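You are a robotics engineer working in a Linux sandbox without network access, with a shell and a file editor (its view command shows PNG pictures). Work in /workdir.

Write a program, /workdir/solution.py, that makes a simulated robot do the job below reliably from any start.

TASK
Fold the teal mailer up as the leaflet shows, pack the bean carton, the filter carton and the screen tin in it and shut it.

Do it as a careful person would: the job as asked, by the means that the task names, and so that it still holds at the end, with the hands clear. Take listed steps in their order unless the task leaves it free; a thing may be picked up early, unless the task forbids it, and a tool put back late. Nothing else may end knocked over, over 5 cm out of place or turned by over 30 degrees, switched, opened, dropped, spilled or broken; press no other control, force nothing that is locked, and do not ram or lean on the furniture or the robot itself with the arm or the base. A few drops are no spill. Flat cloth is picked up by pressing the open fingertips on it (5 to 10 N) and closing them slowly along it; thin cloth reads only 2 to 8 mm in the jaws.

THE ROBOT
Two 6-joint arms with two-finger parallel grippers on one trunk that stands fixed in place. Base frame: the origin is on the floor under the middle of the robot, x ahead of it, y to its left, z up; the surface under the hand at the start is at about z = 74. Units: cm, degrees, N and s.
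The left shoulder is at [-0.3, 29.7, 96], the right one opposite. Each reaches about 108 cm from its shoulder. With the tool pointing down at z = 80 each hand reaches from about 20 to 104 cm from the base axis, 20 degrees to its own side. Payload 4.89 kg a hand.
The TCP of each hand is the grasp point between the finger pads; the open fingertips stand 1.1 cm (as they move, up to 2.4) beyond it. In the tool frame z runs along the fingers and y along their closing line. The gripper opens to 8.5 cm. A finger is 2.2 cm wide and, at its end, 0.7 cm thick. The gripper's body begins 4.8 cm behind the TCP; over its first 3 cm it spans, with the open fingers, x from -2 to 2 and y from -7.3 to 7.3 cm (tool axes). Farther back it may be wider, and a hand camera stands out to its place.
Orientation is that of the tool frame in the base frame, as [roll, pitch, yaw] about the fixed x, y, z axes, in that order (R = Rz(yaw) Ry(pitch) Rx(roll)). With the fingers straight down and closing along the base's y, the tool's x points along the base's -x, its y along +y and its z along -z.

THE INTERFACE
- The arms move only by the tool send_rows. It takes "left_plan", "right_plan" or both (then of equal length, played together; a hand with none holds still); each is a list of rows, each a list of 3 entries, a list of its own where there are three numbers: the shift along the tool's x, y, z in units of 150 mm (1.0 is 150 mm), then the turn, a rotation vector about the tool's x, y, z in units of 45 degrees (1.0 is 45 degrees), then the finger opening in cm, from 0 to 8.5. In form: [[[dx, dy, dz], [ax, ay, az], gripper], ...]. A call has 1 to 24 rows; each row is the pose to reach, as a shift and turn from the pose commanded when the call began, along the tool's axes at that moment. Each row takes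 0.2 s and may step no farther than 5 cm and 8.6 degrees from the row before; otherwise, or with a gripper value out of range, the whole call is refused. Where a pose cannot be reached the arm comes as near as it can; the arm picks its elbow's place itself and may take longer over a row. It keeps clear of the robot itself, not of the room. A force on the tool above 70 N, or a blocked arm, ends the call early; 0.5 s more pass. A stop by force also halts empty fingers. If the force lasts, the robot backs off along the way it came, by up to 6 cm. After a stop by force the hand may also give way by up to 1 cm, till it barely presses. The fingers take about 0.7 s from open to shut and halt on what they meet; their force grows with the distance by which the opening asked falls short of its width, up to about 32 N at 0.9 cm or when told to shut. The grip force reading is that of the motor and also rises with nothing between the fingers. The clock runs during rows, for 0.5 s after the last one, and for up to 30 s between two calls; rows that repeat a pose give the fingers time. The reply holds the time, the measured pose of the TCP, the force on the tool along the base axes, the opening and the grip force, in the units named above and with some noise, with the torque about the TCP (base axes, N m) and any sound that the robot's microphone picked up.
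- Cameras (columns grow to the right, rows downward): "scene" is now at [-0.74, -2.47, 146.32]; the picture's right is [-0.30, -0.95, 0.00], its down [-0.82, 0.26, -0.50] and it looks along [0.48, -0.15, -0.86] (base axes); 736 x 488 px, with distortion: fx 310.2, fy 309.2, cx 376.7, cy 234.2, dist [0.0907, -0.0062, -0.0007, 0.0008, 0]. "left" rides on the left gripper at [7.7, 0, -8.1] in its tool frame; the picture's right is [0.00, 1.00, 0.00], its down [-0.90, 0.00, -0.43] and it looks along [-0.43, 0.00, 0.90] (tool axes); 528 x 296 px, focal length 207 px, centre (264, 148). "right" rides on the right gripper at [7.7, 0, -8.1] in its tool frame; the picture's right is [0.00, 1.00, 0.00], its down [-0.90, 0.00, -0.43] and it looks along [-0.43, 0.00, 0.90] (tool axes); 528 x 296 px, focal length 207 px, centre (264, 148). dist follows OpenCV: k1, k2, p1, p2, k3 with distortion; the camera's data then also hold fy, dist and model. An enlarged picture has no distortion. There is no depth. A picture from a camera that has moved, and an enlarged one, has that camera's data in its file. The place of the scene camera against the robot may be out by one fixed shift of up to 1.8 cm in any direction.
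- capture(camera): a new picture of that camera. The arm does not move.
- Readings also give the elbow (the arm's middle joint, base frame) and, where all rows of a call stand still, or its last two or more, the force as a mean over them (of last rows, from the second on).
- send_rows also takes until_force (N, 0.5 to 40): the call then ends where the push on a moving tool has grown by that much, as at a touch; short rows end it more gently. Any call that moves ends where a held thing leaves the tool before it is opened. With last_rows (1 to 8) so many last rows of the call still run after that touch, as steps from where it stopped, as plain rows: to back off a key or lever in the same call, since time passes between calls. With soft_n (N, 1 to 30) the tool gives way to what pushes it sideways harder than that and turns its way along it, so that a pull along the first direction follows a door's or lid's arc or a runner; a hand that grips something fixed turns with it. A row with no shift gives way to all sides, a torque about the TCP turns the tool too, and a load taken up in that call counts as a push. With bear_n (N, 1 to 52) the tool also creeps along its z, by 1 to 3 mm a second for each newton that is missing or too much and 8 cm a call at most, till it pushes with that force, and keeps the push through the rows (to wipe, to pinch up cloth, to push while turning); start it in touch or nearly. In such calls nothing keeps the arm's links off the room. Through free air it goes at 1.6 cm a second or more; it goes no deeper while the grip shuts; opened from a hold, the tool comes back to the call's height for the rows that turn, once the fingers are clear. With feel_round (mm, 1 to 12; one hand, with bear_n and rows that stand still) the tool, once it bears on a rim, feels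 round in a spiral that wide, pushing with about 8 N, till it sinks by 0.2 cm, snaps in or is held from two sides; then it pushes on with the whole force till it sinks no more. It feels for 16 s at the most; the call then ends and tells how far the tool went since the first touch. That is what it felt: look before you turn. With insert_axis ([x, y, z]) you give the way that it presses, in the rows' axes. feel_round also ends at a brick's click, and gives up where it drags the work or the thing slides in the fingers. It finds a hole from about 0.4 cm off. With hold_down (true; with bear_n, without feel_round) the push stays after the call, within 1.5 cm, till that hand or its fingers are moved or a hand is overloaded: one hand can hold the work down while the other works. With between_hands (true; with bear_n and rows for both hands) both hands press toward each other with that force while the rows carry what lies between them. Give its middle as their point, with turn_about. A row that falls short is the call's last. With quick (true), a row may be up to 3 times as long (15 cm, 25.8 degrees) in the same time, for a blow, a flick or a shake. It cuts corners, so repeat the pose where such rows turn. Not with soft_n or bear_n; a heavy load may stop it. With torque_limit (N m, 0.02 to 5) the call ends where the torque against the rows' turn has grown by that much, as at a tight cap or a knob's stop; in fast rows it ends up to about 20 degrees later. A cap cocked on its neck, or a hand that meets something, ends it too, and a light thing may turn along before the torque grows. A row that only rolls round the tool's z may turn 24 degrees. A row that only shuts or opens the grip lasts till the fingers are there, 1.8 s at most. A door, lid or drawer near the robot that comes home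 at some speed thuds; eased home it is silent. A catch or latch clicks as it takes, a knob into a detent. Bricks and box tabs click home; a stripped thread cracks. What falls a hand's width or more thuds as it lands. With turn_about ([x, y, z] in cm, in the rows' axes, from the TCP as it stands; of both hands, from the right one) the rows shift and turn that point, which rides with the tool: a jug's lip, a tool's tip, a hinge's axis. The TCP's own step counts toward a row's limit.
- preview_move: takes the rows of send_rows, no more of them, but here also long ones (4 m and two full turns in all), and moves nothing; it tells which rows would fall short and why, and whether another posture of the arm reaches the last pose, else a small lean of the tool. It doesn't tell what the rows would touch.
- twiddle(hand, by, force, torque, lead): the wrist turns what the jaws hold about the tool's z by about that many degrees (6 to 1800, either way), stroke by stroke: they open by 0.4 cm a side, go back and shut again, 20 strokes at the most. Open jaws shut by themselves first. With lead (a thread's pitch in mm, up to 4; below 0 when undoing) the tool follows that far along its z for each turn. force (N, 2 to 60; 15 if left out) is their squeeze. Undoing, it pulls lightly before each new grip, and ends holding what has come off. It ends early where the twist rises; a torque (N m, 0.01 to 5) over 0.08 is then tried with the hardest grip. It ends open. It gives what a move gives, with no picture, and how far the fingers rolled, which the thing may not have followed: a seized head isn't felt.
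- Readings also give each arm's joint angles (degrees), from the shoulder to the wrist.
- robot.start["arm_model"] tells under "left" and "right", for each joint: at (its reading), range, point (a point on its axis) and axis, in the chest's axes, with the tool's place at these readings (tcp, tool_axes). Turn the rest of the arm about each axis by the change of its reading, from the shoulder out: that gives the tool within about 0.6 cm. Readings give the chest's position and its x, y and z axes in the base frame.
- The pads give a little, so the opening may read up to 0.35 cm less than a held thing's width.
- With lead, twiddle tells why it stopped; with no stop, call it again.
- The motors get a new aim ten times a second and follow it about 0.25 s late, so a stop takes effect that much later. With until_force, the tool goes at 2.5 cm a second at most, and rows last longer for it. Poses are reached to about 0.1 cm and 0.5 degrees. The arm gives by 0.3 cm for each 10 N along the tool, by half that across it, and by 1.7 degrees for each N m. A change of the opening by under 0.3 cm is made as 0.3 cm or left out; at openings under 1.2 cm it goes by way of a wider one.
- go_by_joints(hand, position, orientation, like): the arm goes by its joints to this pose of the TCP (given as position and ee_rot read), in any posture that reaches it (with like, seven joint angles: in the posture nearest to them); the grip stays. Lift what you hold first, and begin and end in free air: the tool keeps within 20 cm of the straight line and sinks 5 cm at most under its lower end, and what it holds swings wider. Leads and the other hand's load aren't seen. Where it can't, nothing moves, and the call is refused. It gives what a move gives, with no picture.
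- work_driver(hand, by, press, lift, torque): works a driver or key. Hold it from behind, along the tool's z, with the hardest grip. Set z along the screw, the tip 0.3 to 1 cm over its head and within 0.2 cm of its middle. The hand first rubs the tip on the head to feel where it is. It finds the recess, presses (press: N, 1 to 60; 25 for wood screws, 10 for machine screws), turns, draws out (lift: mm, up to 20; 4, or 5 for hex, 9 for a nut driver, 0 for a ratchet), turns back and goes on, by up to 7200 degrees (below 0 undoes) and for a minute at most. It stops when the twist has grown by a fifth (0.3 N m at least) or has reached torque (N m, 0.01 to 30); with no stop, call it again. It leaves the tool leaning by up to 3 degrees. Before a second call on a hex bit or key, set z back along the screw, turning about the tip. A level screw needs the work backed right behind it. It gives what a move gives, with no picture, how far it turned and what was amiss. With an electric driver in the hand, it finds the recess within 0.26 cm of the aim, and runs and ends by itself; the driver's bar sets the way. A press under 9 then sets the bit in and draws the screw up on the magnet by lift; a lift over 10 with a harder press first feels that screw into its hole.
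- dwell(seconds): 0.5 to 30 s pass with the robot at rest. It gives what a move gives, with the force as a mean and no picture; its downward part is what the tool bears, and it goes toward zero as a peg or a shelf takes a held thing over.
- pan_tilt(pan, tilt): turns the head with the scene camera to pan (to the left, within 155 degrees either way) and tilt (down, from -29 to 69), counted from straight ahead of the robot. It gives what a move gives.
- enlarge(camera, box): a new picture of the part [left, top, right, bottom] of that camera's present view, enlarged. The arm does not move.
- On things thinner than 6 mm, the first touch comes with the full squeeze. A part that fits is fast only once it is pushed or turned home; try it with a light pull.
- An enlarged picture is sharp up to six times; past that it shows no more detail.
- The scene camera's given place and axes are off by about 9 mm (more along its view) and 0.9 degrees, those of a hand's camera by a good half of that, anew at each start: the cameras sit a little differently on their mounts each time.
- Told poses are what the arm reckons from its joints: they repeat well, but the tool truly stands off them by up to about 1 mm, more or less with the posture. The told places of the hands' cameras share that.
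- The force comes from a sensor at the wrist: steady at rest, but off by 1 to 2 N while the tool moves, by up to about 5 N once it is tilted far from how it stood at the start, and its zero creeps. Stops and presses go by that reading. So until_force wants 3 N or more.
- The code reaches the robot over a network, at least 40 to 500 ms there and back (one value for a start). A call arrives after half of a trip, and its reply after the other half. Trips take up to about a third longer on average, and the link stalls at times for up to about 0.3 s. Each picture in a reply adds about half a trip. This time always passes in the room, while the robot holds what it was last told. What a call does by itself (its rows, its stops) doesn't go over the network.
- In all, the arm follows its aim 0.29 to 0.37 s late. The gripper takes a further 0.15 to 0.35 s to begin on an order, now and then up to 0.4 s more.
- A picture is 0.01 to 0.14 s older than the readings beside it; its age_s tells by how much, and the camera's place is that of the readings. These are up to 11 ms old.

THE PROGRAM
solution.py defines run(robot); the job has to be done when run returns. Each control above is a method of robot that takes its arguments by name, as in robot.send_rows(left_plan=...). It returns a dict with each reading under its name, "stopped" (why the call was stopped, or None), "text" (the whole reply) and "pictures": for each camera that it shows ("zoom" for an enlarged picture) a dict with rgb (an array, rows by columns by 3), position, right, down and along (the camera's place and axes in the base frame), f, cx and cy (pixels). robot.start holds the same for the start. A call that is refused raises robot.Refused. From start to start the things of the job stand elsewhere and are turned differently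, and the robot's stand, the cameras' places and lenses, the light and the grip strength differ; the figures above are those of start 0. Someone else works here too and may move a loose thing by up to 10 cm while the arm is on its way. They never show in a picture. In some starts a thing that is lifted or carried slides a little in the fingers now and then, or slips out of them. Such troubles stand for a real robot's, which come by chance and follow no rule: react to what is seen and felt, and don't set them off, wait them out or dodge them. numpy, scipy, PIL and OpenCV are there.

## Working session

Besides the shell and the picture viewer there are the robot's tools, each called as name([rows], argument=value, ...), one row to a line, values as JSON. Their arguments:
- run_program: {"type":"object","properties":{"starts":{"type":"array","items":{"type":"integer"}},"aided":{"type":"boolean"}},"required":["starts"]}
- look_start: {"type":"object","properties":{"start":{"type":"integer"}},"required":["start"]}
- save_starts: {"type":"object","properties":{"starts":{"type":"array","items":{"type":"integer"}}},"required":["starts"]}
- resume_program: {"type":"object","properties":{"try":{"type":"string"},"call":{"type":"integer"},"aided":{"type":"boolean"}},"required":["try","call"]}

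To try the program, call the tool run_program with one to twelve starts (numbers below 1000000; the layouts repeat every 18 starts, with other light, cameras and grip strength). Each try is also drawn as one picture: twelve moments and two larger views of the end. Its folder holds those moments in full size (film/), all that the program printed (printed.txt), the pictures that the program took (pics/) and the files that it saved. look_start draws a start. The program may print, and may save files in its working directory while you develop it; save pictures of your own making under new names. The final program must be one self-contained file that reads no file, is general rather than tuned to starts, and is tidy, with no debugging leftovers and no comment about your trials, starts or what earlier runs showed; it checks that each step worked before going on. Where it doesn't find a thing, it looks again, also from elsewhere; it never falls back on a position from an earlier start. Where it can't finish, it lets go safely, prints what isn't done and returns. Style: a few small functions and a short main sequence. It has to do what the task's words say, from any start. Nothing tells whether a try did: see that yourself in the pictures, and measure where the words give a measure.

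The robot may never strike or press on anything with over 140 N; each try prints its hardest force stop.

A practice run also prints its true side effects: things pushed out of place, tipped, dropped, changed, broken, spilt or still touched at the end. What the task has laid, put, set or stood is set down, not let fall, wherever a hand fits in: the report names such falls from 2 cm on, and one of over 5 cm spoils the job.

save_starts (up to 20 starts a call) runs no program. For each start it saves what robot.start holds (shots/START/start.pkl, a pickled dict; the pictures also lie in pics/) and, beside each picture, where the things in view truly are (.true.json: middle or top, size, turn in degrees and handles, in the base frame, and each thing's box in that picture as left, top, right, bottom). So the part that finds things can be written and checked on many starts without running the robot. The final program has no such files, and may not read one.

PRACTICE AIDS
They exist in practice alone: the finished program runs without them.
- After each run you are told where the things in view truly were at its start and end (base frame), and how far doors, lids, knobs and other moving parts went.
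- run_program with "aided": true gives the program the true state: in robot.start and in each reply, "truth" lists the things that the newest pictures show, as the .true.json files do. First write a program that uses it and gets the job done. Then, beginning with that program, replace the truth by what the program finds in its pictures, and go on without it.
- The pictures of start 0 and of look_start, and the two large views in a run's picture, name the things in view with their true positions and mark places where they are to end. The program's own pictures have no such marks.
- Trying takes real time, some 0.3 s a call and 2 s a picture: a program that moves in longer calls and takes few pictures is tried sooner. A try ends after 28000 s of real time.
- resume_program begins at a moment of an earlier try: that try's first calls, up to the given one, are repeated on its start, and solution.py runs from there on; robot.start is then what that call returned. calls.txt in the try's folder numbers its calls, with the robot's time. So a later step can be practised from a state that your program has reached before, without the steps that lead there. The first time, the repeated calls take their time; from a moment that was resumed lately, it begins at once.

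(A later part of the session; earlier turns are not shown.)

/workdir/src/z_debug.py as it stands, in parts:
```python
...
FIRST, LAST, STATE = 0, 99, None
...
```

run_program(starts=[5,15,16,17,42,44,46,45], aided=true)

```text
start 5: the program ran to its end; ended at 717 s after 344 calls; force stops 0; side effects: none; picture: runs/053_start5/film.png
truly, at the start (base frame, cm): teal mailer middle [56.6, 9.1, 74.1], turned -64.0 degrees; bean carton middle [43.6, -14.4, 74.9], turned 15.0 degrees; teal mailer inside top [57.0, 9.3, 74.3], turned -64.0 degrees; filter carton middle [54.2, -24.0, 74.8], turned -99.0 degrees; screen tin middle [78.5, -19.7, 74.8], turned -76.0 degrees; brew glass middle [70.1, -38.5, 79.0], turned -90.0 degrees; coffee flask middle [60.1, -38.6, 77.9], turned -90.0 degrees; teal mailer left outer wall middle [50.6, 21.2, 74.1], turned to -0.0 degrees (shut 90.0, open 0.0); teal mailer left wall top middle [48.8, 24.8, 74.1], turned to 0.0 degrees (shut 90.0, open 0.0); teal mailer left back ear middle [59.6, 24.2, 74.1], turned to 0.0 degrees (shut 90.0, open 0.0); teal mailer left front ear middle [42.8, 15.8, 74.1], turned to -0.0 degrees (shut 90.0, open 0.0); teal mailer left inner wall middle [47.1, 28.3, 74.1], turned to 0.0 degrees (shut 90.0, open 0.0); water tank middle [70.1, -47.7, 79.6], turned -90.0 degrees; teal mailer back wall middle [65.2, 13.4, 74.1], turned to -0.0 degrees (shut 90.0, open 0.0); teal mailer front wall middle [48.1, 4.9, 74.1], turned to -0.0 degrees (shut 90.0, open 0.0); flask funnel middle [50.1, -38.6, 74.8], turned -90.0 degrees
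truly, at the end (base frame, cm): teal mailer middle [55.9, 9.0, 74.1], turned -79.0 degrees; teal mailer left wall top middle [54.1, 18.3, 81.5], turned to 81.4 degrees (shut 90.0, open 0.0); teal mailer right wall top middle [57.8, -0.3, 81.5], turned to 81.3 degrees (shut 90.0, open 0.0); teal mailer left lid wing middle [54.5, 17.3, 78.5], turned to 96.6 degrees (shut 90.0, open 0.0); teal mailer right lid wing middle [57.7, 0.8, 78.5], turned to 96.3 degrees (shut 90.0, open 0.0); teal mailer left outer wall middle [54.1, 18.7, 77.8], turned to 89.7 degrees (shut 90.0, open 0.0); teal mailer right outer wall middle [57.8, -0.7, 77.8], turned to 89.7 degrees (shut 90.0, open 0.0); teal mailer left inner wall middle [54.2, 18.0, 78.0], turned to 98.0 degrees (shut 90.0, open 0.0); teal mailer right inner wall middle [57.7, 0.0, 78.0], turned to 98.1 degrees (shut 90.0, open 0.0); teal mailer lid middle [56.0, 9.0, 81.2], turned to 91.3 degrees (shut 90.0, open 0.0); teal mailer back wall middle [61.7, 10.1, 77.8], turned to 91.0 degrees (shut 90.0, open 0.0); teal mailer tuck flap middle [50.4, 7.9, 77.7], turned to 88.4 degrees (shut 90.0, open 0.0); teal mailer front wall middle [50.1, 7.9, 77.8], turned to 89.3 degrees (shut 90.0, open 0.0); brew glass middle [70.1, -38.5, 79.0], turned -90.0 degrees; coffee flask middle [60.1, -38.6, 77.9], turned -90.0 degrees; flask funnel middle [50.1, -38.6, 74.8], turned -90.0 degrees
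truly, parts that move: teal mailer left outer wall turns from 90 (shut) to 0 (open) degrees: -0 at the start, -0 to 90.2 on the way, 89.7 at the end; teal mailer left wall top turns from 90 (shut) to 0 (open) degrees: 0 at the start, 0 to 98.8 on the way, 81.4 at the end; teal mailer left back ear turns from 90 (shut) to 0 (open) degrees: 0 at the start, -27.9 to 137.6 on the way, 89.5 at the end; teal mailer left front ear turns from 90 (shut) to 0 (open) degrees: -0 at the start, -26.7 to 147.1 on the way, 89.5 at the end; teal mailer left inner wall turns from 90 (shut) to 0 (open) degrees: 0 at the start, 0 to 110 on the way, 98 at the end; teal mailer back wall turns from 90 (shut) to 0 (open) degrees: -0 at the start, -0 to 147.2 on the way, 91 at the end; teal mailer front wall turns from 90 (shut) to 0 (open) degrees: -0 at the start, -0 to 146.2 on the way, 89.3 at the end; teal mailer right wall top turns from 90 (shut) to 0 (open) degrees: 0 at the start, 0 to 97.9 on the way, 81.3 at the end

start 15: the program ran to its end; ended at 640 s after 392 calls; force stops 0; side effects: none; picture: runs/053_start15/film.png
truly, at the start (base frame, cm): teal mailer middle [43.0, 11.9, 74.1], turned -100.0 degrees; bean carton middle [31.2, -23.3, 74.9], turned 104.0 degrees; teal mailer inside top [43.4, 11.9, 74.3], turned -100.0 degrees; filter carton middle [51.3, -15.5, 74.8], turned 10.0 degrees; screen tin middle [28.6, -9.3, 74.8], turned 140.0 degrees; brew glass middle [55.1, -38.5, 79.0], turned -90.0 degrees; water tank middle [55.1, -47.7, 79.6], turned -90.0 degrees; mailer leaflet middle [84.4, 13.3, 87.3], turned -91.0 degrees; glass rack middle [55.1, -43.1, 75.7], turned -90.0 degrees; coffee flask middle [45.1, -38.6, 77.9], turned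 -90.0 degrees; teal mailer left lid wing middle [63.6, 19.8, 74.1], turned to 0.0 degrees (shut 90.0, open 0.0); teal mailer lid middle [61.6, 8.6, 74.1], turned to -0.0 degrees (shut 90.0, open 0.0); teal mailer left back ear middle [54.4, 22.2, 74.1], turned to 0.0 degrees (shut 90.0, open 0.0); teal mailer tuck flap middle [70.5, 7.0, 74.1], turned to -0.0 degrees (shut 90.0, open 0.0); teal mailer back wall middle [52.4, 10.2, 74.1], turned to -0.0 degrees (shut 90.0, open 0.0); drip sieve middle [45.1, -48.1, 74.7], turned -90.0 degrees
truly, at the end (base frame, cm): teal mailer left wall top middle [46.4, 23.5, 81.5], turned to 81.3 degrees (shut 90.0, open 0.0); teal mailer right wall top middle [44.4, 4.6, 81.5], turned to 82.8 degrees (shut 90.0, open 0.0); teal mailer left lid wing middle [46.4, 22.4, 78.5], turned to 95.9 degrees (shut 90.0, open 0.0); teal mailer right lid wing middle [44.6, 5.6, 78.5], turned to 94.3 degrees (shut 90.0, open 0.0); teal mailer left outer wall middle [46.5, 23.8, 77.8], turned to 89.7 degrees (shut 90.0, open 0.0); teal mailer left inner wall middle [46.4, 23.1, 78.0], turned to 98.1 degrees (shut 90.0, open 0.0); teal mailer right outer wall middle [44.3, 4.3, 77.8], turned to 89.7 degrees (shut 90.0, open 0.0); teal mailer right inner wall middle [44.4, 5.0, 77.9], turned to 96.6 degrees (shut 90.0, open 0.0); teal mailer right front ear middle [41.1, 5.0, 77.7], turned to 89.5 degrees (shut 90.0, open 0.0); teal mailer lid middle [45.4, 14.1, 81.2], turned to 91.3 degrees (shut 90.0, open 0.0); teal mailer back wall middle [51.2, 13.4, 77.8], turned to 91.0 degrees (shut 90.0, open 0.0); teal mailer tuck flap middle [39.8, 14.7, 77.7], turned to 88.4 degrees (shut 90.0, open 0.0); teal mailer front wall middle [39.5,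 14.7, 77.8], turned to 89.3 degrees (shut 90.0, open 0.0); brew glass middle [55.1, -38.5, 79.0], turned -90.0 degrees; coffee flask middle [45.1, -38.6, 77.9], turned -90.0 degrees; mailer leaflet middle [84.4, 13.3, 87.3], turned -91.0 degrees
truly, parts that move: teal mailer left lid wing turns from 90 (shut) to 0 (open) degrees: 0 at the start, -0.3 to 162.5 on the way, 95.9 at the end; teal mailer lid turns from 90 (shut) to 0 (open) degrees: -0 at the start, -64.5 to 91.3 on the way, 91.3 at the end; teal mailer left back ear turns from 90 (shut) to 0 (open) degrees: 0 at the start, -28.3 to 136.6 on the way, 89.5 at the end; teal mailer tuck flap turns from 90 (shut) to 0 (open) degrees: -0 at the start, -1.3 to 119.6 on the way, 88.4 at the end; teal mailer back wall turns from 90 (shut) to 0 (open) degrees: -0 at the start, -0 to 147.3 on the way, 91 at the end; teal mailer left wall top turns from 90 (shut) to 0 (open) degrees: 0 at the start, 0 to 99.4 on the way, 81.3 at the end; teal mailer right wall top turns from 90 (shut) to 0 (open) degrees: 0 at the start, 0 to 98 on the way, 82.8 at the end; teal mailer left outer wall turns from 90 (shut) to 0 (open) degrees: -0 at the start, -0 to 90.3 on the way, 89.7 at the end
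the front wall did not come up: trying again

start 16: the program ran to its end; ended at 819 s after 445 calls; force stops 0; side effects: none; picture: runs/053_start16/film.png
truly, at the start (base frame, cm): teal mailer middle [40.8, 27.4, 74.1], turned -87.0 degrees; bean carton middle [45.9, -11.8, 74.9], turned 1.0 degrees; teal mailer inside top [41.2, 27.4, 74.3], turned -87.0 degrees; filter carton middle [55.1, -2.0, 74.8], turned -93.0 degrees; screen tin middle [59.0, -12.3, 74.8], turned -34.0 degrees; teal mailer left lid wing middle [59.1, 39.9, 74.1], turned to 0.0 degrees (shut 90.0, open 0.0); teal mailer lid middle [59.7, 28.5, 74.1], turned to -0.0 degrees (shut 90.0, open 0.0); teal mailer left back ear middle [49.5, 40.1, 74.1], turned to 0.0 degrees (shut 90.0, open 0.0); teal mailer tuck flap middle [68.8, 29.0, 74.1], turned to -0.0 degrees (shut 90.0, open 0.0); brew glass middle [55.1, -28.5, 79.0], turned -90.0 degrees; teal mailer back wall middle [50.4, 28.0, 74.1], turned to -0.0 degrees (shut 90.0, open 0.0); mailer leaflet middle [84.4, 23.9, 87.3], turned -88.0 degrees; teal mailer right lid wing middle [60.4, 17.1, 74.1], turned to 0.0 degrees (shut 90.0, open 0.0); teal mailer left outer wall middle [40.1, 40.9, 74.1], turned to -0.0 degrees (shut 90.0, open 0.0); teal mailer left wall top middle [39.8, 44.9, 74.1], turned to 0.0 degrees (shut 90.0, open 0.0); coffee flask middle [45.1, -28.6, 77.9], turned -90.0 degrees
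truly, at the end (base frame, cm): teal mailer left wall top middle [42.1, 36.2, 81.5], turned to 80.7 degrees (shut 90.0, open 0.0); teal mailer right wall top middle [44.4, 17.3, 81.5], turned to 74.7 degrees (shut 90.0, open 0.0); teal mailer left lid wing middle [42.4, 35.1, 78.5], turned to 96.0 degrees (shut 90.0, open 0.0); teal mailer left outer wall middle [42.1, 36.5, 77.8], turned to 89.7 degrees (shut 90.0, open 0.0); teal mailer left inner wall middle [42.2, 35.8, 78.0], turned to 98.7 degrees (shut 90.0, open 0.0); teal mailer right lid wing middle [44.4, 18.4, 78.5], turned to 96.1 degrees (shut 90.0, open 0.0); teal mailer right outer wall middle [44.4, 17.0, 77.8], turned to 89.8 degrees (shut 90.0, open 0.0); teal mailer right inner wall middle [44.3, 17.7, 78.0], turned to 104.6 degrees (shut 90.0, open 0.0); teal mailer right front ear middle [41.1, 16.9, 77.7], turned to 89.6 degrees (shut 90.0, open 0.0); teal mailer lid middle [43.3, 26.7, 81.2], turned to 91.3 degrees (shut 90.0, open 0.0); teal mailer back wall middle [49.0, 27.4, 77.8], turned to 91.0 degrees (shut 90.0, open 0.0); teal mailer tuck flap middle [37.6, 26.1, 77.7], turned to 88.4 degrees (shut 90.0, open 0.0); teal mailer front wall middle [37.3, 26.0, 77.8], turned to 89.3 degrees (shut 90.0, open 0.0); brew glass middle [55.1, -28.5, 79.0], turned -90.0 degrees
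truly, parts that move: teal mailer left lid wing turns from 90 (shut) to 0 (open) degrees: 0 at the start, -0.1 to 162 on the way, 96 at the end; teal mailer lid turns from 90 (shut) to 0 (open) degrees: -0 at the start, -65.6 to 91.3 on the way, 91.3 at the end; teal mailer left back ear turns from 90 (shut) to 0 (open) degrees: 0 at the start, -28 to 136.6 on the way, 89.5 at the end; teal mailer tuck flap turns from 90 (shut) to 0 (open) degrees: -0 at the start, -1.2 to 119.2 on the way, 88.4 at the end; teal mailer back wall turns from 90 (shut) to 0 (open) degrees: -0 at the start, -0 to 147.3 on the way, 91 at the end; teal mailer right lid wing turns from 90 (shut) to 0 (open) degrees: 0 at the start, -0.1 to 162.1 on the way, 96.1 at the end; teal mailer left outer wall turns from 90 (shut) to 0 (open) degrees: -0 at the start, -0 to 90.3 on the way, 89.7 at the end; teal mailer left wall top turns from 90 (shut) to 0 (open) degrees: 0 at the start, 0 to 98.6 on the way, 80.7 at the end
the right tabs did not click home: trying again
the left tabs did not click home: trying again

start 17: the program ran to its end; ended at 740 s after 441 calls; force stops 0; side effects: none; picture: runs/053_start17/film.png
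truly, at the start (base frame, cm): teal mailer middle [42.7, 2.4, 74.1], turned -82.0 degrees; bean carton middle [39.8, -30.2, 74.9], turned -132.0 degrees; teal mailer inside top [43.1, 2.4, 74.3], turned -82.0 degrees; filter carton middle [58.1, -16.6, 74.8], turned -171.0 degrees; screen tin middle [62.2, -28.8, 74.8], turned -39.0 degrees; teal mailer tuck flap middle [70.4, 6.3, 74.1], turned to -0.0 degrees (shut 90.0, open 0.0); teal mailer lid middle [61.4, 5.1, 74.1], turned to -0.0 degrees (shut 90.0, open 0.0); teal mailer left lid wing middle [59.8, 16.4, 74.1], turned to 0.0 degrees (shut 90.0, open 0.0); water tank middle [60.1, -52.7, 79.6], turned -90.0 degrees; mailer leaflet middle [87.9, 7.6, 87.3], turned -90.0 degrees; brew glass middle [60.1, -43.5, 79.0], turned -90.0 degrees; teal mailer back wall middle [52.1, 3.7, 74.1], turned to -0.0 degrees (shut 90.0, open 0.0); teal mailer left back ear middle [50.3, 15.7, 74.1], turned to 0.0 degrees (shut 90.0, open 0.0); teal mailer right lid wing middle [63.0, -6.3, 74.1], turned to 0.0 degrees (shut 90.0, open 0.0); glass rack middle [60.1, -48.1, 75.7], turned -90.0 degrees; coffee flask middle [50.1, -43.6, 77.9], turned -90.0 degrees
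truly, at the end (base frame, cm): teal mailer left wall top middle [41.7, 11.8, 81.5], turned to 81.3 degrees (shut 90.0, open 0.0); teal mailer right wall top middle [45.6, -6.8, 81.5], turned to 81.7 degrees (shut 90.0, open 0.0); teal mailer left lid wing middle [42.1, 10.7, 78.5], turned to 97.3 degrees (shut 90.0, open 0.0); teal mailer left outer wall middle [41.7, 12.2, 77.8], turned to 89.7 degrees (shut 90.0, open 0.0); teal mailer left inner wall middle [41.8, 11.5, 78.0], turned to 98.1 degrees (shut 90.0, open 0.0); teal mailer right lid wing middle [45.5, -5.6, 78.5], turned to 97.4 degrees (shut 90.0, open 0.0); teal mailer right outer wall middle [45.6, -7.1, 77.8], turned to 89.7 degrees (shut 90.0, open 0.0); teal mailer right inner wall middle [45.5, -6.4, 78.0], turned to 97.7 degrees (shut 90.0, open 0.0); teal mailer lid middle [43.7, 2.5, 81.2], turned to 91.2 degrees (shut 90.0, open 0.0); teal mailer back wall middle [49.4, 3.7, 77.8], turned to 91.0 degrees (shut 90.0, open 0.0); teal mailer tuck flap middle [38.1, 1.4, 77.7], turned to 88.4 degrees (shut 90.0, open 0.0); teal mailer front wall middle [37.8, 1.3, 77.8], turned to 89.3 degrees (shut 90.0, open 0.0); coffee flask middle [50.1, -43.6, 77.9], turned -90.0 degrees; brew glass middle [60.1, -43.5, 79.0], turned -90.0 degrees; flask funnel middle [40.1, -43.6, 74.8], turned -90.0 degrees; glass rack middle [60.1, -48.1, 75.7], turned -90.0 degrees
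truly, parts that move: teal mailer tuck flap turns from 90 (shut) to 0 (open) degrees: -0 at the start, -1.1 to 119.7 on the way, 88.4 at the end; teal mailer lid turns from 90 (shut) to 0 (open) degrees: -0 at the start, -67.2 to 91.3 on the way, 91.2 at the end; teal mailer left lid wing turns from 90 (shut) to 0 (open) degrees: 0 at the start, -0.3 to 164.5 on the way, 97.3 at the end; teal mailer back wall turns from 90 (shut) to 0 (open) degrees: -0 at the start, -0 to 147 on the way, 91 at the end; teal mailer left back ear turns from 90 (shut) to 0 (open) degrees: 0 at the start, -27.9 to 136.3 on the way, 89.5 at the end; teal mailer right lid wing turns from 90 (shut) to 0 (open) degrees: 0 at the start, 0 to 164.1 on the way, 97.4 at the end; teal mailer left wall top turns from 90 (shut) to 0 (open) degrees: 0 at the start, 0 to 98.5 on the way, 81.3 at the end; teal mailer right outer wall turns from 90 (shut) to 0 (open) degrees: -0 at the start, -0 to 90.3 on the way, 89.7 at the end
the right tabs did not click home: trying again
the left tabs did not click home: trying again
the fingers missed the screen tin: trying again

start 42: the program ran to its end; ended at 692 s after 386 calls; force stops 0; side effects: none; picture: runs/053_start42/film.png
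truly, at the start (base frame, cm): teal mailer middle [45.7, 12.1, 74.1], turned -103.0 degrees; bean carton middle [38.2, -25.0, 74.9], turned -144.0 degrees; teal mailer inside top [46.1, 12.1, 74.3], turned -103.0 degrees; filter carton middle [56.9, -13.8, 74.8], turned -25.0 degrees; screen tin middle [51.8, -31.6, 74.8], turned 41.0 degrees; teal mailer left lid wing middle [66.6, 19.2, 74.1], turned to 0.0 degrees (shut 90.0, open 0.0); brew glass middle [60.1, -43.5, 79.0], turned -90.0 degrees; coffee flask middle [50.1, -43.6, 77.9], turned -90.0 degrees; teal mailer left back ear middle [57.5, 22.0, 74.1], turned to 0.0 degrees (shut 90.0, open 0.0); teal mailer lid middle [64.2, 8.0, 74.1], turned to -0.0 degrees (shut 90.0, open 0.0); water tank middle [60.1, -52.7, 79.6], turned -90.0 degrees; teal mailer back wall middle [55.0, 10.1, 74.1], turned to -0.0 degrees (shut 90.0, open 0.0); teal mailer left outer wall middle [48.6, 25.3, 74.1], turned to -0.0 degrees (shut 90.0, open 0.0); flask funnel middle [40.1, -43.6, 74.8], turned -90.0 degrees; teal mailer left wall top middle [49.5, 29.2, 74.1], turned to 0.0 degrees (shut 90.0, open 0.0); glass rack middle [60.1, -48.1, 75.7], turned -90.0 degrees
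truly, at the end (base frame, cm): teal mailer left wall top middle [46.8, 22.1, 81.5], turned to 81.3 degrees (shut 90.0, open 0.0); teal mailer right wall top middle [43.9, 3.3, 81.5], turned to 80.6 degrees (shut 90.0, open 0.0); teal mailer left lid wing middle [46.8, 21.0, 78.5], turned to 95.8 degrees (shut 90.0, open 0.0); teal mailer right lid wing middle [44.3, 4.3, 78.5], turned to 96.1 degrees (shut 90.0, open 0.0); teal mailer left outer wall middle [46.8, 22.4, 77.8], turned to 89.7 degrees (shut 90.0, open 0.0); teal mailer right outer wall middle [43.9, 2.9, 77.8], turned to 89.7 degrees (shut 90.0, open 0.0); teal mailer left inner wall middle [46.7, 21.7, 78.0], turned to 98.1 degrees (shut 90.0, open 0.0); teal mailer right inner wall middle [44.0, 3.6, 78.0], turned to 98.7 degrees (shut 90.0, open 0.0); teal mailer right front ear middle [40.7, 3.8, 77.7], turned to 89.5 degrees (shut 90.0, open 0.0); teal mailer lid middle [45.4, 12.7, 81.2], turned to 91.3 degrees (shut 90.0, open 0.0); teal mailer back wall middle [51.1, 11.8, 77.8], turned to 91.0 degrees (shut 90.0, open 0.0); teal mailer tuck flap middle [39.8, 13.5, 77.7], turned to 88.4 degrees (shut 90.0, open 0.0); teal mailer front wall middle [39.5, 13.6, 77.8], turned to 89.3 degrees (shut 90.0, open 0.0)
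truly, parts that move: teal mailer left lid wing turns from 90 (shut) to 0 (open) degrees: 0 at the start, 0 to 161.6 on the way, 95.8 at the end; teal mailer left back ear turns from 90 (shut) to 0 (open) degrees: 0 at the start, -27.9 to 136 on the way, 89.5 at the end; teal mailer lid turns from 90 (shut) to 0 (open) degrees: -0 at the start, -63.7 to 91.3 on the way, 91.3 at the end; teal mailer back wall turns from 90 (shut) to 0 (open) degrees: -0 at the start, -0 to 147.2 on the way, 91 at the end; teal mailer left outer wall turns from 90 (shut) to 0 (open) degrees: -0 at the start, -0 to 90.3 on the way, 89.7 at the end; teal mailer left wall top turns from 90 (shut) to 0 (open) degrees: 0 at the start, 0 to 98.6 on the way, 81.3 at the end; teal mailer right inner wall turns from 90 (shut) to 0 (open) degrees: 0 at the start, 0 to 110.6 on the way, 98.7 at the end; teal mailer right wall top turns from 90 (shut) to 0 (open) degrees: 0 at the start, 0 to 98 on the way, 80.6 at the end

start 44: the program ran to its end; ended at 596 s after 354 calls; force stops 0; side effects: none; picture: runs/053_start44/film.png
truly, at the start (base frame, cm): teal mailer middle [44.0, 18.3, 74.1], turned -86.0 degrees; bean carton middle [43.5, -20.1, 74.9], turned -97.0 degrees; teal mailer inside top [44.4, 18.3, 74.3], turned -86.0 degrees; filter carton middle [73.5, -4.7, 74.8], turned 121.0 degrees; screen tin middle [61.2, -12.9, 74.8], turned 45.0 degrees; coffee flask middle [55.1, -33.6, 77.9], turned -90.0 degrees; teal mailer left lid wing middle [62.1, 30.9, 74.1], turned to 0.0 degrees (shut 90.0, open 0.0); brew glass middle [65.1, -33.5, 79.0], turned -90.0 degrees; flask funnel middle [45.1, -33.6, 74.8], turned -90.0 degrees; teal mailer left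 back ear middle [52.6, 31.0, 74.1], turned to 0.0 degrees (shut 90.0, open 0.0); teal mailer tuck flap middle [71.9, 20.1, 74.1], turned to -0.0 degrees (shut 90.0, open 0.0); teal mailer lid middle [62.9, 19.5, 74.1], turned to -0.0 degrees (shut 90.0, open 0.0); water tank middle [65.1, -42.7, 79.6], turned -90.0 degrees; glass rack middle [65.1, -38.1, 75.7], turned -90.0 degrees; teal mailer right inner wall middle [45.3, -3.1, 74.1], turned to 0.0 degrees (shut 90.0, open 0.0); drip sieve middle [55.1, -43.1, 74.7], turned -90.0 degrees
truly, at the end (base frame, cm): teal mailer middle [45.6, 19.3, 74.1], turned -86.0 degrees; teal mailer left wall top middle [44.9, 28.8, 81.5], turned to 81.3 degrees (shut 90.0, open 0.0); teal mailer right wall top middle [46.3, 9.8, 81.5], turned to 80.9 degrees (shut 90.0, open 0.0); teal mailer left lid wing middle [45.1, 27.7, 78.5], turned to 96.4 degrees (shut 90.0, open 0.0); teal mailer left outer wall middle [44.8, 29.1, 77.8], turned to 89.7 degrees (shut 90.0, open 0.0); teal mailer right lid wing middle [46.4, 10.9, 78.5], turned to 96.2 degrees (shut 90.0, open 0.0); teal mailer left inner wall middle [44.9, 28.4, 78.0], turned to 98.1 degrees (shut 90.0, open 0.0); teal mailer right outer wall middle [46.3, 9.5, 77.8], turned to 89.7 degrees (shut 90.0, open 0.0); teal mailer right inner wall middle [46.3, 10.2, 78.0], turned to 98.4 degrees (shut 90.0, open 0.0); teal mailer right front ear middle [43.0, 9.6, 77.7], turned to 89.5 degrees (shut 90.0, open 0.0); teal mailer lid middle [45.6, 19.3, 81.2], turned to 91.3 degrees (shut 90.0, open 0.0); teal mailer back wall middle [51.4, 19.7, 77.8], turned to 91.0 degrees (shut 90.0, open 0.0); teal mailer front wall middle [39.7, 18.8, 77.8], turned to 89.3 degrees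 (shut 90.0, open 0.0); teal mailer tuck flap middle [40.0, 18.9, 77.7], turned to 88.4 degrees (shut 90.0, open 0.0); coffee flask middle [55.1, -33.6, 77.9], turned -90.0 degrees; flask funnel middle [45.1, -33.6, 74.8], turned -90.0 degrees
truly, parts that move: teal mailer left lid wing turns from 90 (shut) to 0 (open) degrees: 0 at the start, -0.3 to 162.9 on the way, 96.4 at the end; teal mailer left back ear turns from 90 (shut) to 0 (open) degrees: 0 at the start, -27.9 to 134.7 on the way, 89.5 at the end; teal mailer tuck flap turns from 90 (shut) to 0 (open) degrees: -0 at the start, -0.9 to 119.1 on the way, 88.4 at the end; teal mailer lid turns from 90 (shut) to 0 (open) degrees: -0 at the start, -64 to 91.3 on the way, 91.3 at the end; teal mailer right inner wall turns from 90 (shut) to 0 (open) degrees: 0 at the start, 0 to 110.8 on the way, 98.4 at the end; teal mailer right wall top turns from 90 (shut) to 0 (open) degrees: 0 at the start, 0 to 97.8 on the way, 80.9 at the end; teal mailer left wall top turns from 90 (shut) to 0 (open) degrees: 0 at the start, 0 to 98.5 on the way, 81.3 at the end; teal mailer right outer wall turns from 90 (shut) to 0 (open) degrees: -0 at the start, -0 to 90.3 on the way, 89.7 at the end

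start 46: the program ran to its end; ended at 602 s after 345 calls; force stops 0; side effects: none; picture: runs/053_start46/film.png
truly, at the start (base frame, cm): teal mailer middle [45.3, 8.1, 74.1], turned -72.0 degrees; bean carton middle [39.1, -22.9, 74.9], turned -86.0 degrees; teal mailer inside top [45.7, 8.2, 74.3], turned -72.0 degrees; filter carton middle [71.4, -19.1, 74.8], turned -48.0 degrees; screen tin middle [49.2, -32.4, 74.8], turned -113.0 degrees; brew glass middle [65.1, -43.5, 79.0], turned -90.0 degrees; coffee flask middle [55.1, -43.6, 77.9], turned -90.0 degrees; water tank middle [65.1, -52.7, 79.6], turned -90.0 degrees; glass rack middle [65.1, -48.1, 75.7], turned -90.0 degrees; teal mailer lid middle [63.3, 14.0, 74.1], turned to -0.0 degrees (shut 90.0, open 0.0); teal mailer back wall middle [54.4, 11.1, 74.1], turned to -0.0 degrees (shut 90.0, open 0.0); drip sieve middle [55.1, -53.1, 74.7], turned -90.0 degrees; flask funnel middle [45.1, -43.6, 74.8], turned -90.0 degrees; teal mailer left lid wing middle [59.8, 24.8, 74.1], turned to 0.0 degrees (shut 90.0, open 0.0); teal mailer left back ear middle [50.5, 22.6, 74.1], turned to 0.0 degrees (shut 90.0, open 0.0); tank lid middle [45.1, -53.1, 74.8], turned -90.0 degrees
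truly, at the end (base frame, cm): teal mailer middle [45.3, 8.3, 74.1], turned -80.0 degrees; teal mailer left wall top middle [43.6, 17.6, 81.5], turned to 81.5 degrees (shut 90.0, open 0.0); teal mailer right wall top middle [47.0, -1.1, 81.5], turned to 81.3 degrees (shut 90.0, open 0.0); teal mailer left lid wing middle [44.0, 16.5, 78.5], turned to 97.6 degrees (shut 90.0, open 0.0); teal mailer right lid wing middle [47.0, 0.0, 78.5], turned to 95.9 degrees (shut 90.0, open 0.0); teal mailer left outer wall middle [43.6, 18.0, 77.8], turned to 89.7 degrees (shut 90.0, open 0.0); teal mailer left inner wall middle [43.7, 17.3, 78.0], turned to 97.9 degrees (shut 90.0, open 0.0); teal mailer right outer wall middle [47.1, -1.4, 77.8], turned to 89.7 degrees (shut 90.0, open 0.0); teal mailer right inner wall middle [47.0, -0.7, 78.0], turned to 98.1 degrees (shut 90.0, open 0.0); teal mailer lid middle [45.4, 8.3, 81.2], turned to 91.3 degrees (shut 90.0, open 0.0); teal mailer back wall middle [51.1, 9.3, 77.8], turned to 91.0 degrees (shut 90.0, open 0.0); teal mailer tuck flap middle [39.8, 7.3, 77.7], turned to 88.4 degrees (shut 90.0, open 0.0); teal mailer front wall middle [39.5, 7.2, 77.8], turned to 89.3 degrees (shut 90.0, open 0.0); coffee flask middle [55.1, -43.6, 77.9], turned -90.0 degrees; brew glass middle [65.1, -43.5, 79.0], turned -90.0 degrees; flask funnel middle [45.1, -43.6, 74.8], turned -90.0 degrees
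truly, parts that move: teal mailer lid turns from 90 (shut) to 0 (open) degrees: -0 at the start, -64.9 to 91.3 on the way, 91.3 at the end; teal mailer back wall turns from 90 (shut) to 0 (open) degrees: -0 at the start, -0 to 148.1 on the way, 91 at the end; teal mailer left lid wing turns from 90 (shut) to 0 (open) degrees: 0 at the start, 0 to 165 on the way, 97.6 at the end; teal mailer left back ear turns from 90 (shut) to 0 (open) degrees: 0 at the start, -31.5 to 135.2 on the way, 89.5 at the end; teal mailer right wall top turns from 90 (shut) to 0 (open) degrees: 0 at the start, 0 to 98 on the way, 81.3 at the end; teal mailer left outer wall turns from 90 (shut) to 0 (open) degrees: -0 at the start, -0 to 90.3 on the way, 89.7 at the end; teal mailer left wall top turns from 90 (shut) to 0 (open) degrees: 0 at the start, 0 to 98.5 on the way, 81.5 at the end; teal mailer right inner wall turns from 90 (shut) to 0 (open) degrees: 0 at the start, 0 to 110.9 on the way, 98.1 at the end

start 45: the program ran to its end; ended at 553 s after 309 calls; force stops 0; side effects: none; picture: runs/053_start45/film.png
truly, at the start (base frame, cm): teal mailer middle [37.0, 11.6, 74.1], turned -82.0 degrees; bean carton middle [50.0, -21.1, 74.9], turned 169.0 degrees; teal mailer inside top [37.4, 11.7, 74.3], turned -82.0 degrees; filter carton middle [47.6, -30.1, 74.8], turned 164.0 degrees; screen tin middle [34.4, -24.4, 74.8], turned -154.0 degrees; brew glass middle [60.1, -38.5, 79.0], turned -90.0 degrees; coffee flask middle [50.1, -38.6, 77.9], turned -90.0 degrees; water tank middle [60.1, -47.7, 79.6], turned -90.0 degrees; glass rack middle [60.1, -43.1, 75.7], turned -90.0 degrees; teal mailer lid middle [55.7, 14.4, 74.1], turned to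 -0.0 degrees (shut 90.0, open 0.0); flask funnel middle [40.1, -38.6, 74.8], turned -90.0 degrees; teal mailer back wall middle [46.4, 13.0, 74.1], turned to -0.0 degrees (shut 90.0, open 0.0); drip sieve middle [50.1, -48.1, 74.7], turned -90.0 degrees; teal mailer right lid wing middle [57.4, 3.1, 74.1], turned to 0.0 degrees (shut 90.0, open 0.0); teal mailer tuck flap middle [64.6, 15.7, 74.1], turned to -0.0 degrees (shut 90.0, open 0.0); teal mailer left lid wing middle [54.0, 25.7, 74.1], turned to 0.0 degrees (shut 90.0, open 0.0)
truly, at the end (base frame, cm): teal mailer middle [41.7, 13.8, 74.1], turned -81.0 degrees; bean carton middle [50.0, -21.1, 74.9], turned 169.0 degrees; teal mailer inside top [42.1, 13.9, 74.3], turned -81.0 degrees; filter carton middle [47.6, -30.1, 74.8], turned 164.0 degrees; screen tin middle [34.4, -24.4, 74.8], turned -154.0 degrees; teal mailer right lid wing middle [54.0, 4.2, 85.8], turned to 1.2 degrees (shut 90.0, open 0.0); teal mailer left lid wing middle [50.5, 26.7, 85.8], turned to 1.4 degrees (shut 90.0, open 0.0); teal mailer right inner wall middle [43.5, 2.5, 82.3], turned to 64.3 degrees (shut 90.0, open 0.0); teal mailer right wall top middle [43.9, -0.6, 80.1], turned to 34.5 degrees (shut 90.0, open 0.0); teal mailer tuck flap middle [58.0, 16.3, 92.8], turned to -1.1 degrees (shut 90.0, open 0.0); teal mailer lid middle [52.3, 15.5, 85.8], turned to -29.7 degrees (shut 90.0, open 0.0); teal mailer right back ear middle [47.1, 4.5, 78.0], turned to 79.0 degrees (shut 90.0, open 0.0); teal mailer left back ear middle [44.0, 24.4, 78.0], turned to 76.0 degrees (shut 90.0, open 0.0); teal mailer right outer wall middle [43.6, 1.8, 77.0], turned to 50.1 degrees (shut 90.0, open 0.0); teal mailer right front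 ear middle [39.7, 3.8, 77.8], turned to 87.5 degrees (shut 90.0, open 0.0); teal mailer left front ear middle [36.8, 22.8, 77.8], turned to 87.0 degrees (shut 90.0, open 0.0)
truly, parts that move: teal mailer lid turns from 90 (shut) to 0 (open) degrees: -0 at the start, -63.3 to 29.2 on the way, -29.7 at the end; teal mailer back wall turns from 90 (shut) to 0 (open) degrees: -0 at the start, -0 to 147.2 on the way, 80.5 at the end; teal mailer right lid wing turns from 90 (shut) to 0 (open) degrees: 0 at the start, 0 to 1.6 on the way, 1.2 at the end; teal mailer tuck flap turns from 90 (shut) to 0 (open) degrees: -0 at the start, -1.5 to -0 on the way, -1.1 at the end; teal mailer left lid wing turns from 90 (shut) to 0 (open) degrees: 0 at the start, 0 to 6.8 on the way, 1.4 at the end; teal mailer left wall top turns from 90 (shut) to 0 (open) degrees: 0 at the start, 0 to 0.4 on the way, 0.3 at the end; teal mailer right wall top turns from 90 (shut) to 0 (open) degrees: 0 at the start, 0 to 98 on the way, 34.5 at the end; teal mailer left outer wall turns from 90 (shut) to 0 (open) degrees: -0 at the start, -0 to 8 on the way, -0 at the end
the right tabs did not click home: trying again
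the right tabs did not click home: trying again
The mailer is not packed and shut: the right tabs did not click home
```

```bash
cd /workdir; cat dev/lock.py; echo; cat dev/ser.py
```

```text
import sys,re
run,side=sys.argv[1:3]; out=[]
for l in open(f'/workdir/runs/{run}/log.txt'):
    m=re.match(rf'(\d+) t\d+ lock_strip:(\d+) {side} \[(.*?)\] F\[(.*?)\] g([\d.]+)',l)
    if m and float(m[5])<2.3:
        p=[float(v) for v in m[3].split()]; F=[float(v) for v in m[4].split()]; g=lambda k:(re.search(rf'\b{k}=(-?\d+)',l) or [0,'_'])[1]
        s=f"z{p[2]:.2f} F{F[2]:.0f} g{float(m[5]):.1f} {g(side+'wt')}/{g(side+'iw')}"+' CLICK'*l.count('click')
        if not out or out[-1].split()[2:]!=s.split()[2:] or F[2]>3: out.append(s)
print(run,side,'; '.join(out))

import sys,re
# ser.py run key[,key] from_fn to_fn : series of angles
run,keys,a,b=sys.argv[1:5]; on=False; out=[]; last=None
for l in open(f'/workdir/runs/{run}/log.txt'):
    if l.startswith('STATE'): continue
    if a in l: on=True
    if on and b in l: break
    if not on or l.startswith('#') or 'capture' in l or 'enlarge' in l: continue
    w=l.split(); v='/'.join((re.search(rf'\b{k}=(-?\d+)',l) or [0,'_'])[1] for k in keys.split(','))
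    fn=w[2].split(':')[0]
    out.append((f' |{fn}@{w[1]} ' if fn!=last else ' ')+v); last=fn
print(run,''.join(out))
```

```bash
cd /workdir; cat > dev/lk.sh <<'E'
#!/bin/bash
# lk.sh run step nth : log of the nth attempt of a step, short form
grep -v -E '^STATE|capture|enlarge' /workdir/runs/$1/log.txt | awk -v s="== $2" -v k=$3 'index($0,"== "){f=0} index($0,s){n++; if(n==k)f=1} f' | sed -E 's/ +/ /g; s/\[ /[/g; s/ \]/]/g; s/, 74\.[0-9]\]/]/; s/ t0$//; s/array//g; s/ t[0-9]+ / /; s/:[0-9]+ / /; s/ @.*\] [-0-9]+( t0)?//; s/ (lfe|lbe|tf|llw|rlw)=[-0-9]+//g; s/heard: //; s/each .*\|/|/' | cut -c1-${4:-170}
E
chmod +x dev/lk.sh; dev/lk.sh 053_start45 fold_right_side 1
```

```text
# 99 == fold_right_side () | fw=87 rbe=78 rfe=88
100 come_over l [-5.85 10.69 17.4] F[1.6 0.1 1.1] g6.0 r [2.04 -19.03 28.05] F[0.1 -0.4 -0.5] g5.96 | bw=70 fw=87 l=-34 rfe=88
# 103 mailer [45.88 16. 74. 8.56] seen 162 | bw=70 fw=87 l=-34 rfe=88
104 take_hold l [-5.89 4.74 4.81] F[1.4 0.6 1.6] g6.0 | bw=70 fw=87 l=-34 rbe=78 rfe=88
105 take_hold l [-5.86 4.53 4.33] F[1.5 0.8 2.1] g0.28 | bw=70 fw=90 l=-34 rbe=78 rfe=88
106 take_hold l [-5.86 4.53 4.33] F[1.4 0.7 1.9] g0.28 | bw=70 fw=90 l=-34 rbe=78 rfe=88
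107 prop_lid r [18.39 -11.97 8.51] F[0.2 -1. 0.3] g3.16 | bw=71 fw=90 l=-34 rbe=78 rfe=88
108 prop_lid r [9.59 -11.3 14.05] F[0.7 -0. -0.2] g3.16 | bw=92 fw=90 l=-25 rbe=78 rfe=88
109 unprop_lid r [9.59 -23.26 22.09] F[-0.4 0.4 0.] g3.16 | bw=79 fw=90 l=-30 rbe=78 rfe=88
110 bring_strip_up r [1.98 -18.97 28.] F[0.1 -0.2 -0.2] g5.96 | bw=77 fw=90 l=-31 rbe=78 rfe=88
# 111 strip end [1 1 1 1 1 1 1 1 1] | bw=77 fw=90 l=-31 rbe=78 rfe=88
112 raise_strip l [-5.87 5.25 5.11] F[1.5 0.4 2.5] g0.28 r [-3.15 -25.16 2.37] F[0.4 0.6 -0.6] g0.0 | bw=76 fw=90 low=8 rfe=88 t9
113 raise_strip l [-5.87 4.56 4.35] F[1.6 3.5 1.9] g0.28 r [-3.16 -24.45 2.42] F[-0.3 -2.7 -0.2] g0.0 | bw=76 fw=90 rbe=78 rfe=88 riw=8 row=10 rwt=9
114 raise_strip r [-3.26 -11.13 12.51] F[0.2 -1. -0.5] g0.0 | bw=73 fw=90 rbe=87 rfe=89 riw=6 row=82 rwt=7
115 raise_strip r [-3.21 -8.1 7.6] F[0.3 -0.9 2.5] g5.8 | bw=74 fw=90 rbe=96 rfe=90 riw=24 row=89 rwt=63
116 let_go l [-5.89 4.59 4.44] F[1.4 0.8 1.8] g4.0 | bw=74 fw=88 rbe=96 rfe=90 riw=24 row=89 rwt=63
117 let_go l [-5.9 8.4 12.62] F[1.3 0.6 0.9] g4.0 | bw=74 fw=88 rbe=96 rfe=89 riw=23 row=89 rwt=65
118 prop_lid l [18.59 11.98 8.62] F[1.2 0.5 0.6] g3.2 | bw=74 fw=88 l=-32 rbe=96 rfe=89 riw=22 row=89 rwt=66
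119 prop_lid l [9.73 11.24 14.17] F[2.6 0. 1.7] g3.2 | bw=92 fw=87 l=-23 rbe=90 rfe=89 riw=21 row=89 rwt=67
120 close_strip r [-3.23 -8.19 6.41] F[-1. -1. 2.2] g5.8 | bw=91 fw=87 l=-23 rbe=90 rfe=89 riw=25 row=89 rwt=77
121 close_strip r [-3.23 -8.18 5.55] F[0.2 0.2 1.2] g5.2 | bw=91 fw=87 l=-24 rbe=90 rfe=89 riw=24 row=88 rwt=91
122 close_strip r [-3.26 -8.35 4.85] F[-0.4 -0. 2.7] g4.4 | bw=91 fw=87 l=-25 rbe=90 rfe=89 riw=29 row=89 rwt=98
123 close_strip r [-3.21 -8.55 4.17] F[-0.1 -0.1 3.9] g3.68 | bw=91 fw=87 l=-25 rbe=90 rfe=89 riw=42 row=89 rwt=98
124 close_strip r [-3.24 -8.88 3.6] F[0.1 0.3 3.4] g2.68 | bw=91 fw=87 l=-25 rbe=90 rfe=90 riw=57 row=89 rwt=98 !! ['stopped in row 1 (right hand): the held thing left th
125 close_strip r [-3.11 -8.82 3.59] F[-1.1 -0.6 -0.5] g2.76 | bw=91 fw=87 l=-24 rbe=90 rfe=90 riw=57 row=89 rwt=98
126 close_strip r [-3.06 -8.98 3.44] F[-2.3 -0.3 6.3] g2.16 | bw=91 fw=87 l=-23 rbe=90 rfe=90 riw=66 row=89 rwt=97
127 close_strip r [-3. -9.14 3.46] F[-1.9 4.3 15.1] g2.04 | bw=91 fw=87 l=-23 rbe=90 rfe=90 riw=71 row=89 rwt=93
128 close_strip r [-3.01 -9.15 3.46] F[-1.6 4. 15.5] g2.04 | bw=91 fw=87 l=-23 rbe=90 rfe=90 riw=72 row=89 rwt=92
129 close_strip r [-3.01 -9.16 3.47] F[-1.9 3.5 14.9] g2.04 | bw=91 fw=87 l=-23 rbe=90 rfe=90 riw=72 row=89 rwt=92
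130 close_strip r [-3.06 -9.39 3.48] F[-1.4 1.4 3.1] g2.0 | bw=91 fw=87 l=-23 rbe=90 rfe=90 riw=73 row=89 rwt=91
131 close_strip r [-3.08 -9.4 3.67] F[-1.2 -0.4 0.5] g1.96 | bw=91 fw=87 l=-23 rbe=90 rfe=90 riw=76 row=89 rwt=89 t1
132 close_strip r [-3.14 -9.49 4.12] F[-1.1 -2.1 -1.1] g1.72 | bw=91 fw=87 l=-22 rbe=90 rfe=90 riw=88 row=89 rwt=81 t2
133 close_strip r [-3.16 -9.54 4.36] F[-3.2 -3.5 -1.9] g1.64 | bw=91 fw=87 l=-22 rbe=90 rfe=90 riw=92 row=89 rwt=78 t2
134 close_strip r [-3.22 -9.56 4.55] F[-2.8 -4.6 -3.1] g1.56 | bw=91 fw=87 l=-22 rbe=90 rfe=90 riw=95 row=89 rwt=76 t3
135 close_strip r [-3.22 -9.56 4.56] F[-3.1 -4.3 -2.9] g1.52 | bw=91 fw=87 l=-22 rbe=90 rfe=90 riw=96 row=89 rwt=76 t3
136 close_strip r [-3.22 -9.56 4.56] F[-3.1 -4.4 -2.9] g1.52 | bw=91 fw=87 l=-22 rbe=90 rfe=90 riw=96 row=89 rwt=76 t3
137 close_strip r [-3.22 -9.56 4.56] F[-2.9 -4.5 -2.7] g1.48 | bw=91 fw=87 l=-22 rbe=90 rfe=90 riw=97 row=89 rwt=75 t3
138 lock_strip r [-3.11 -9.58 8.46] F[0.2 0.3 -0.2] g8.52 | bw=91 fw=87 l=-27 rbe=90 rfe=90 riw=97 row=89 rwt=75
139 lock_strip r [-3.15 -12.6 14.49] F[0.2 -0.7 -0.6] g8.52 | fw=87 l=-27 rbe=90 rfe=90 riw=97 row=89 rwt=75
# 139 MISSED the right tabs did not click home | fw=87 l=-27 rbe=90 rfe=90 riw=97 row=89 rwt=75
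140 let_go l [9.82 11.36 14.4] F[2.4 -0.5 1.9] g5.2 | fw=87 l=-28 rbe=88 rfe=88 riw=57 row=50 rwt=56
141 let_go l [13.01 14.52 22.24] F[1.9 -1.1 0.8] g5.2 | bw=80 fw=87 l=-30 rbe=79 rfe=88 riw=57 row=50 rwt=56
142 let_go r [-3.17 -12.59 14.47] F[0.2 -0.5 -0.5] g8.52 | bw=80 fw=87 l=-30 rbe=79 rfe=88 riw=57 row=50 rwt=56
143 let_go r [-3.08 -14.17 23.39] F[0.5 -0.3 0.2] g8.52 | fw=87 l=-30 rbe=79 rfe=88 riw=57 row=50 rwt=56
144 stand_clear l [2.05 18.89 28.09] F[1.2 0.4 0.1] g6.0 r [2.01 -19.03 28.04] F[0.4 0. -0.1] g6.04 | l=-30 rbe=79 rfe=88 riw=57 row=50 rwt=56
```

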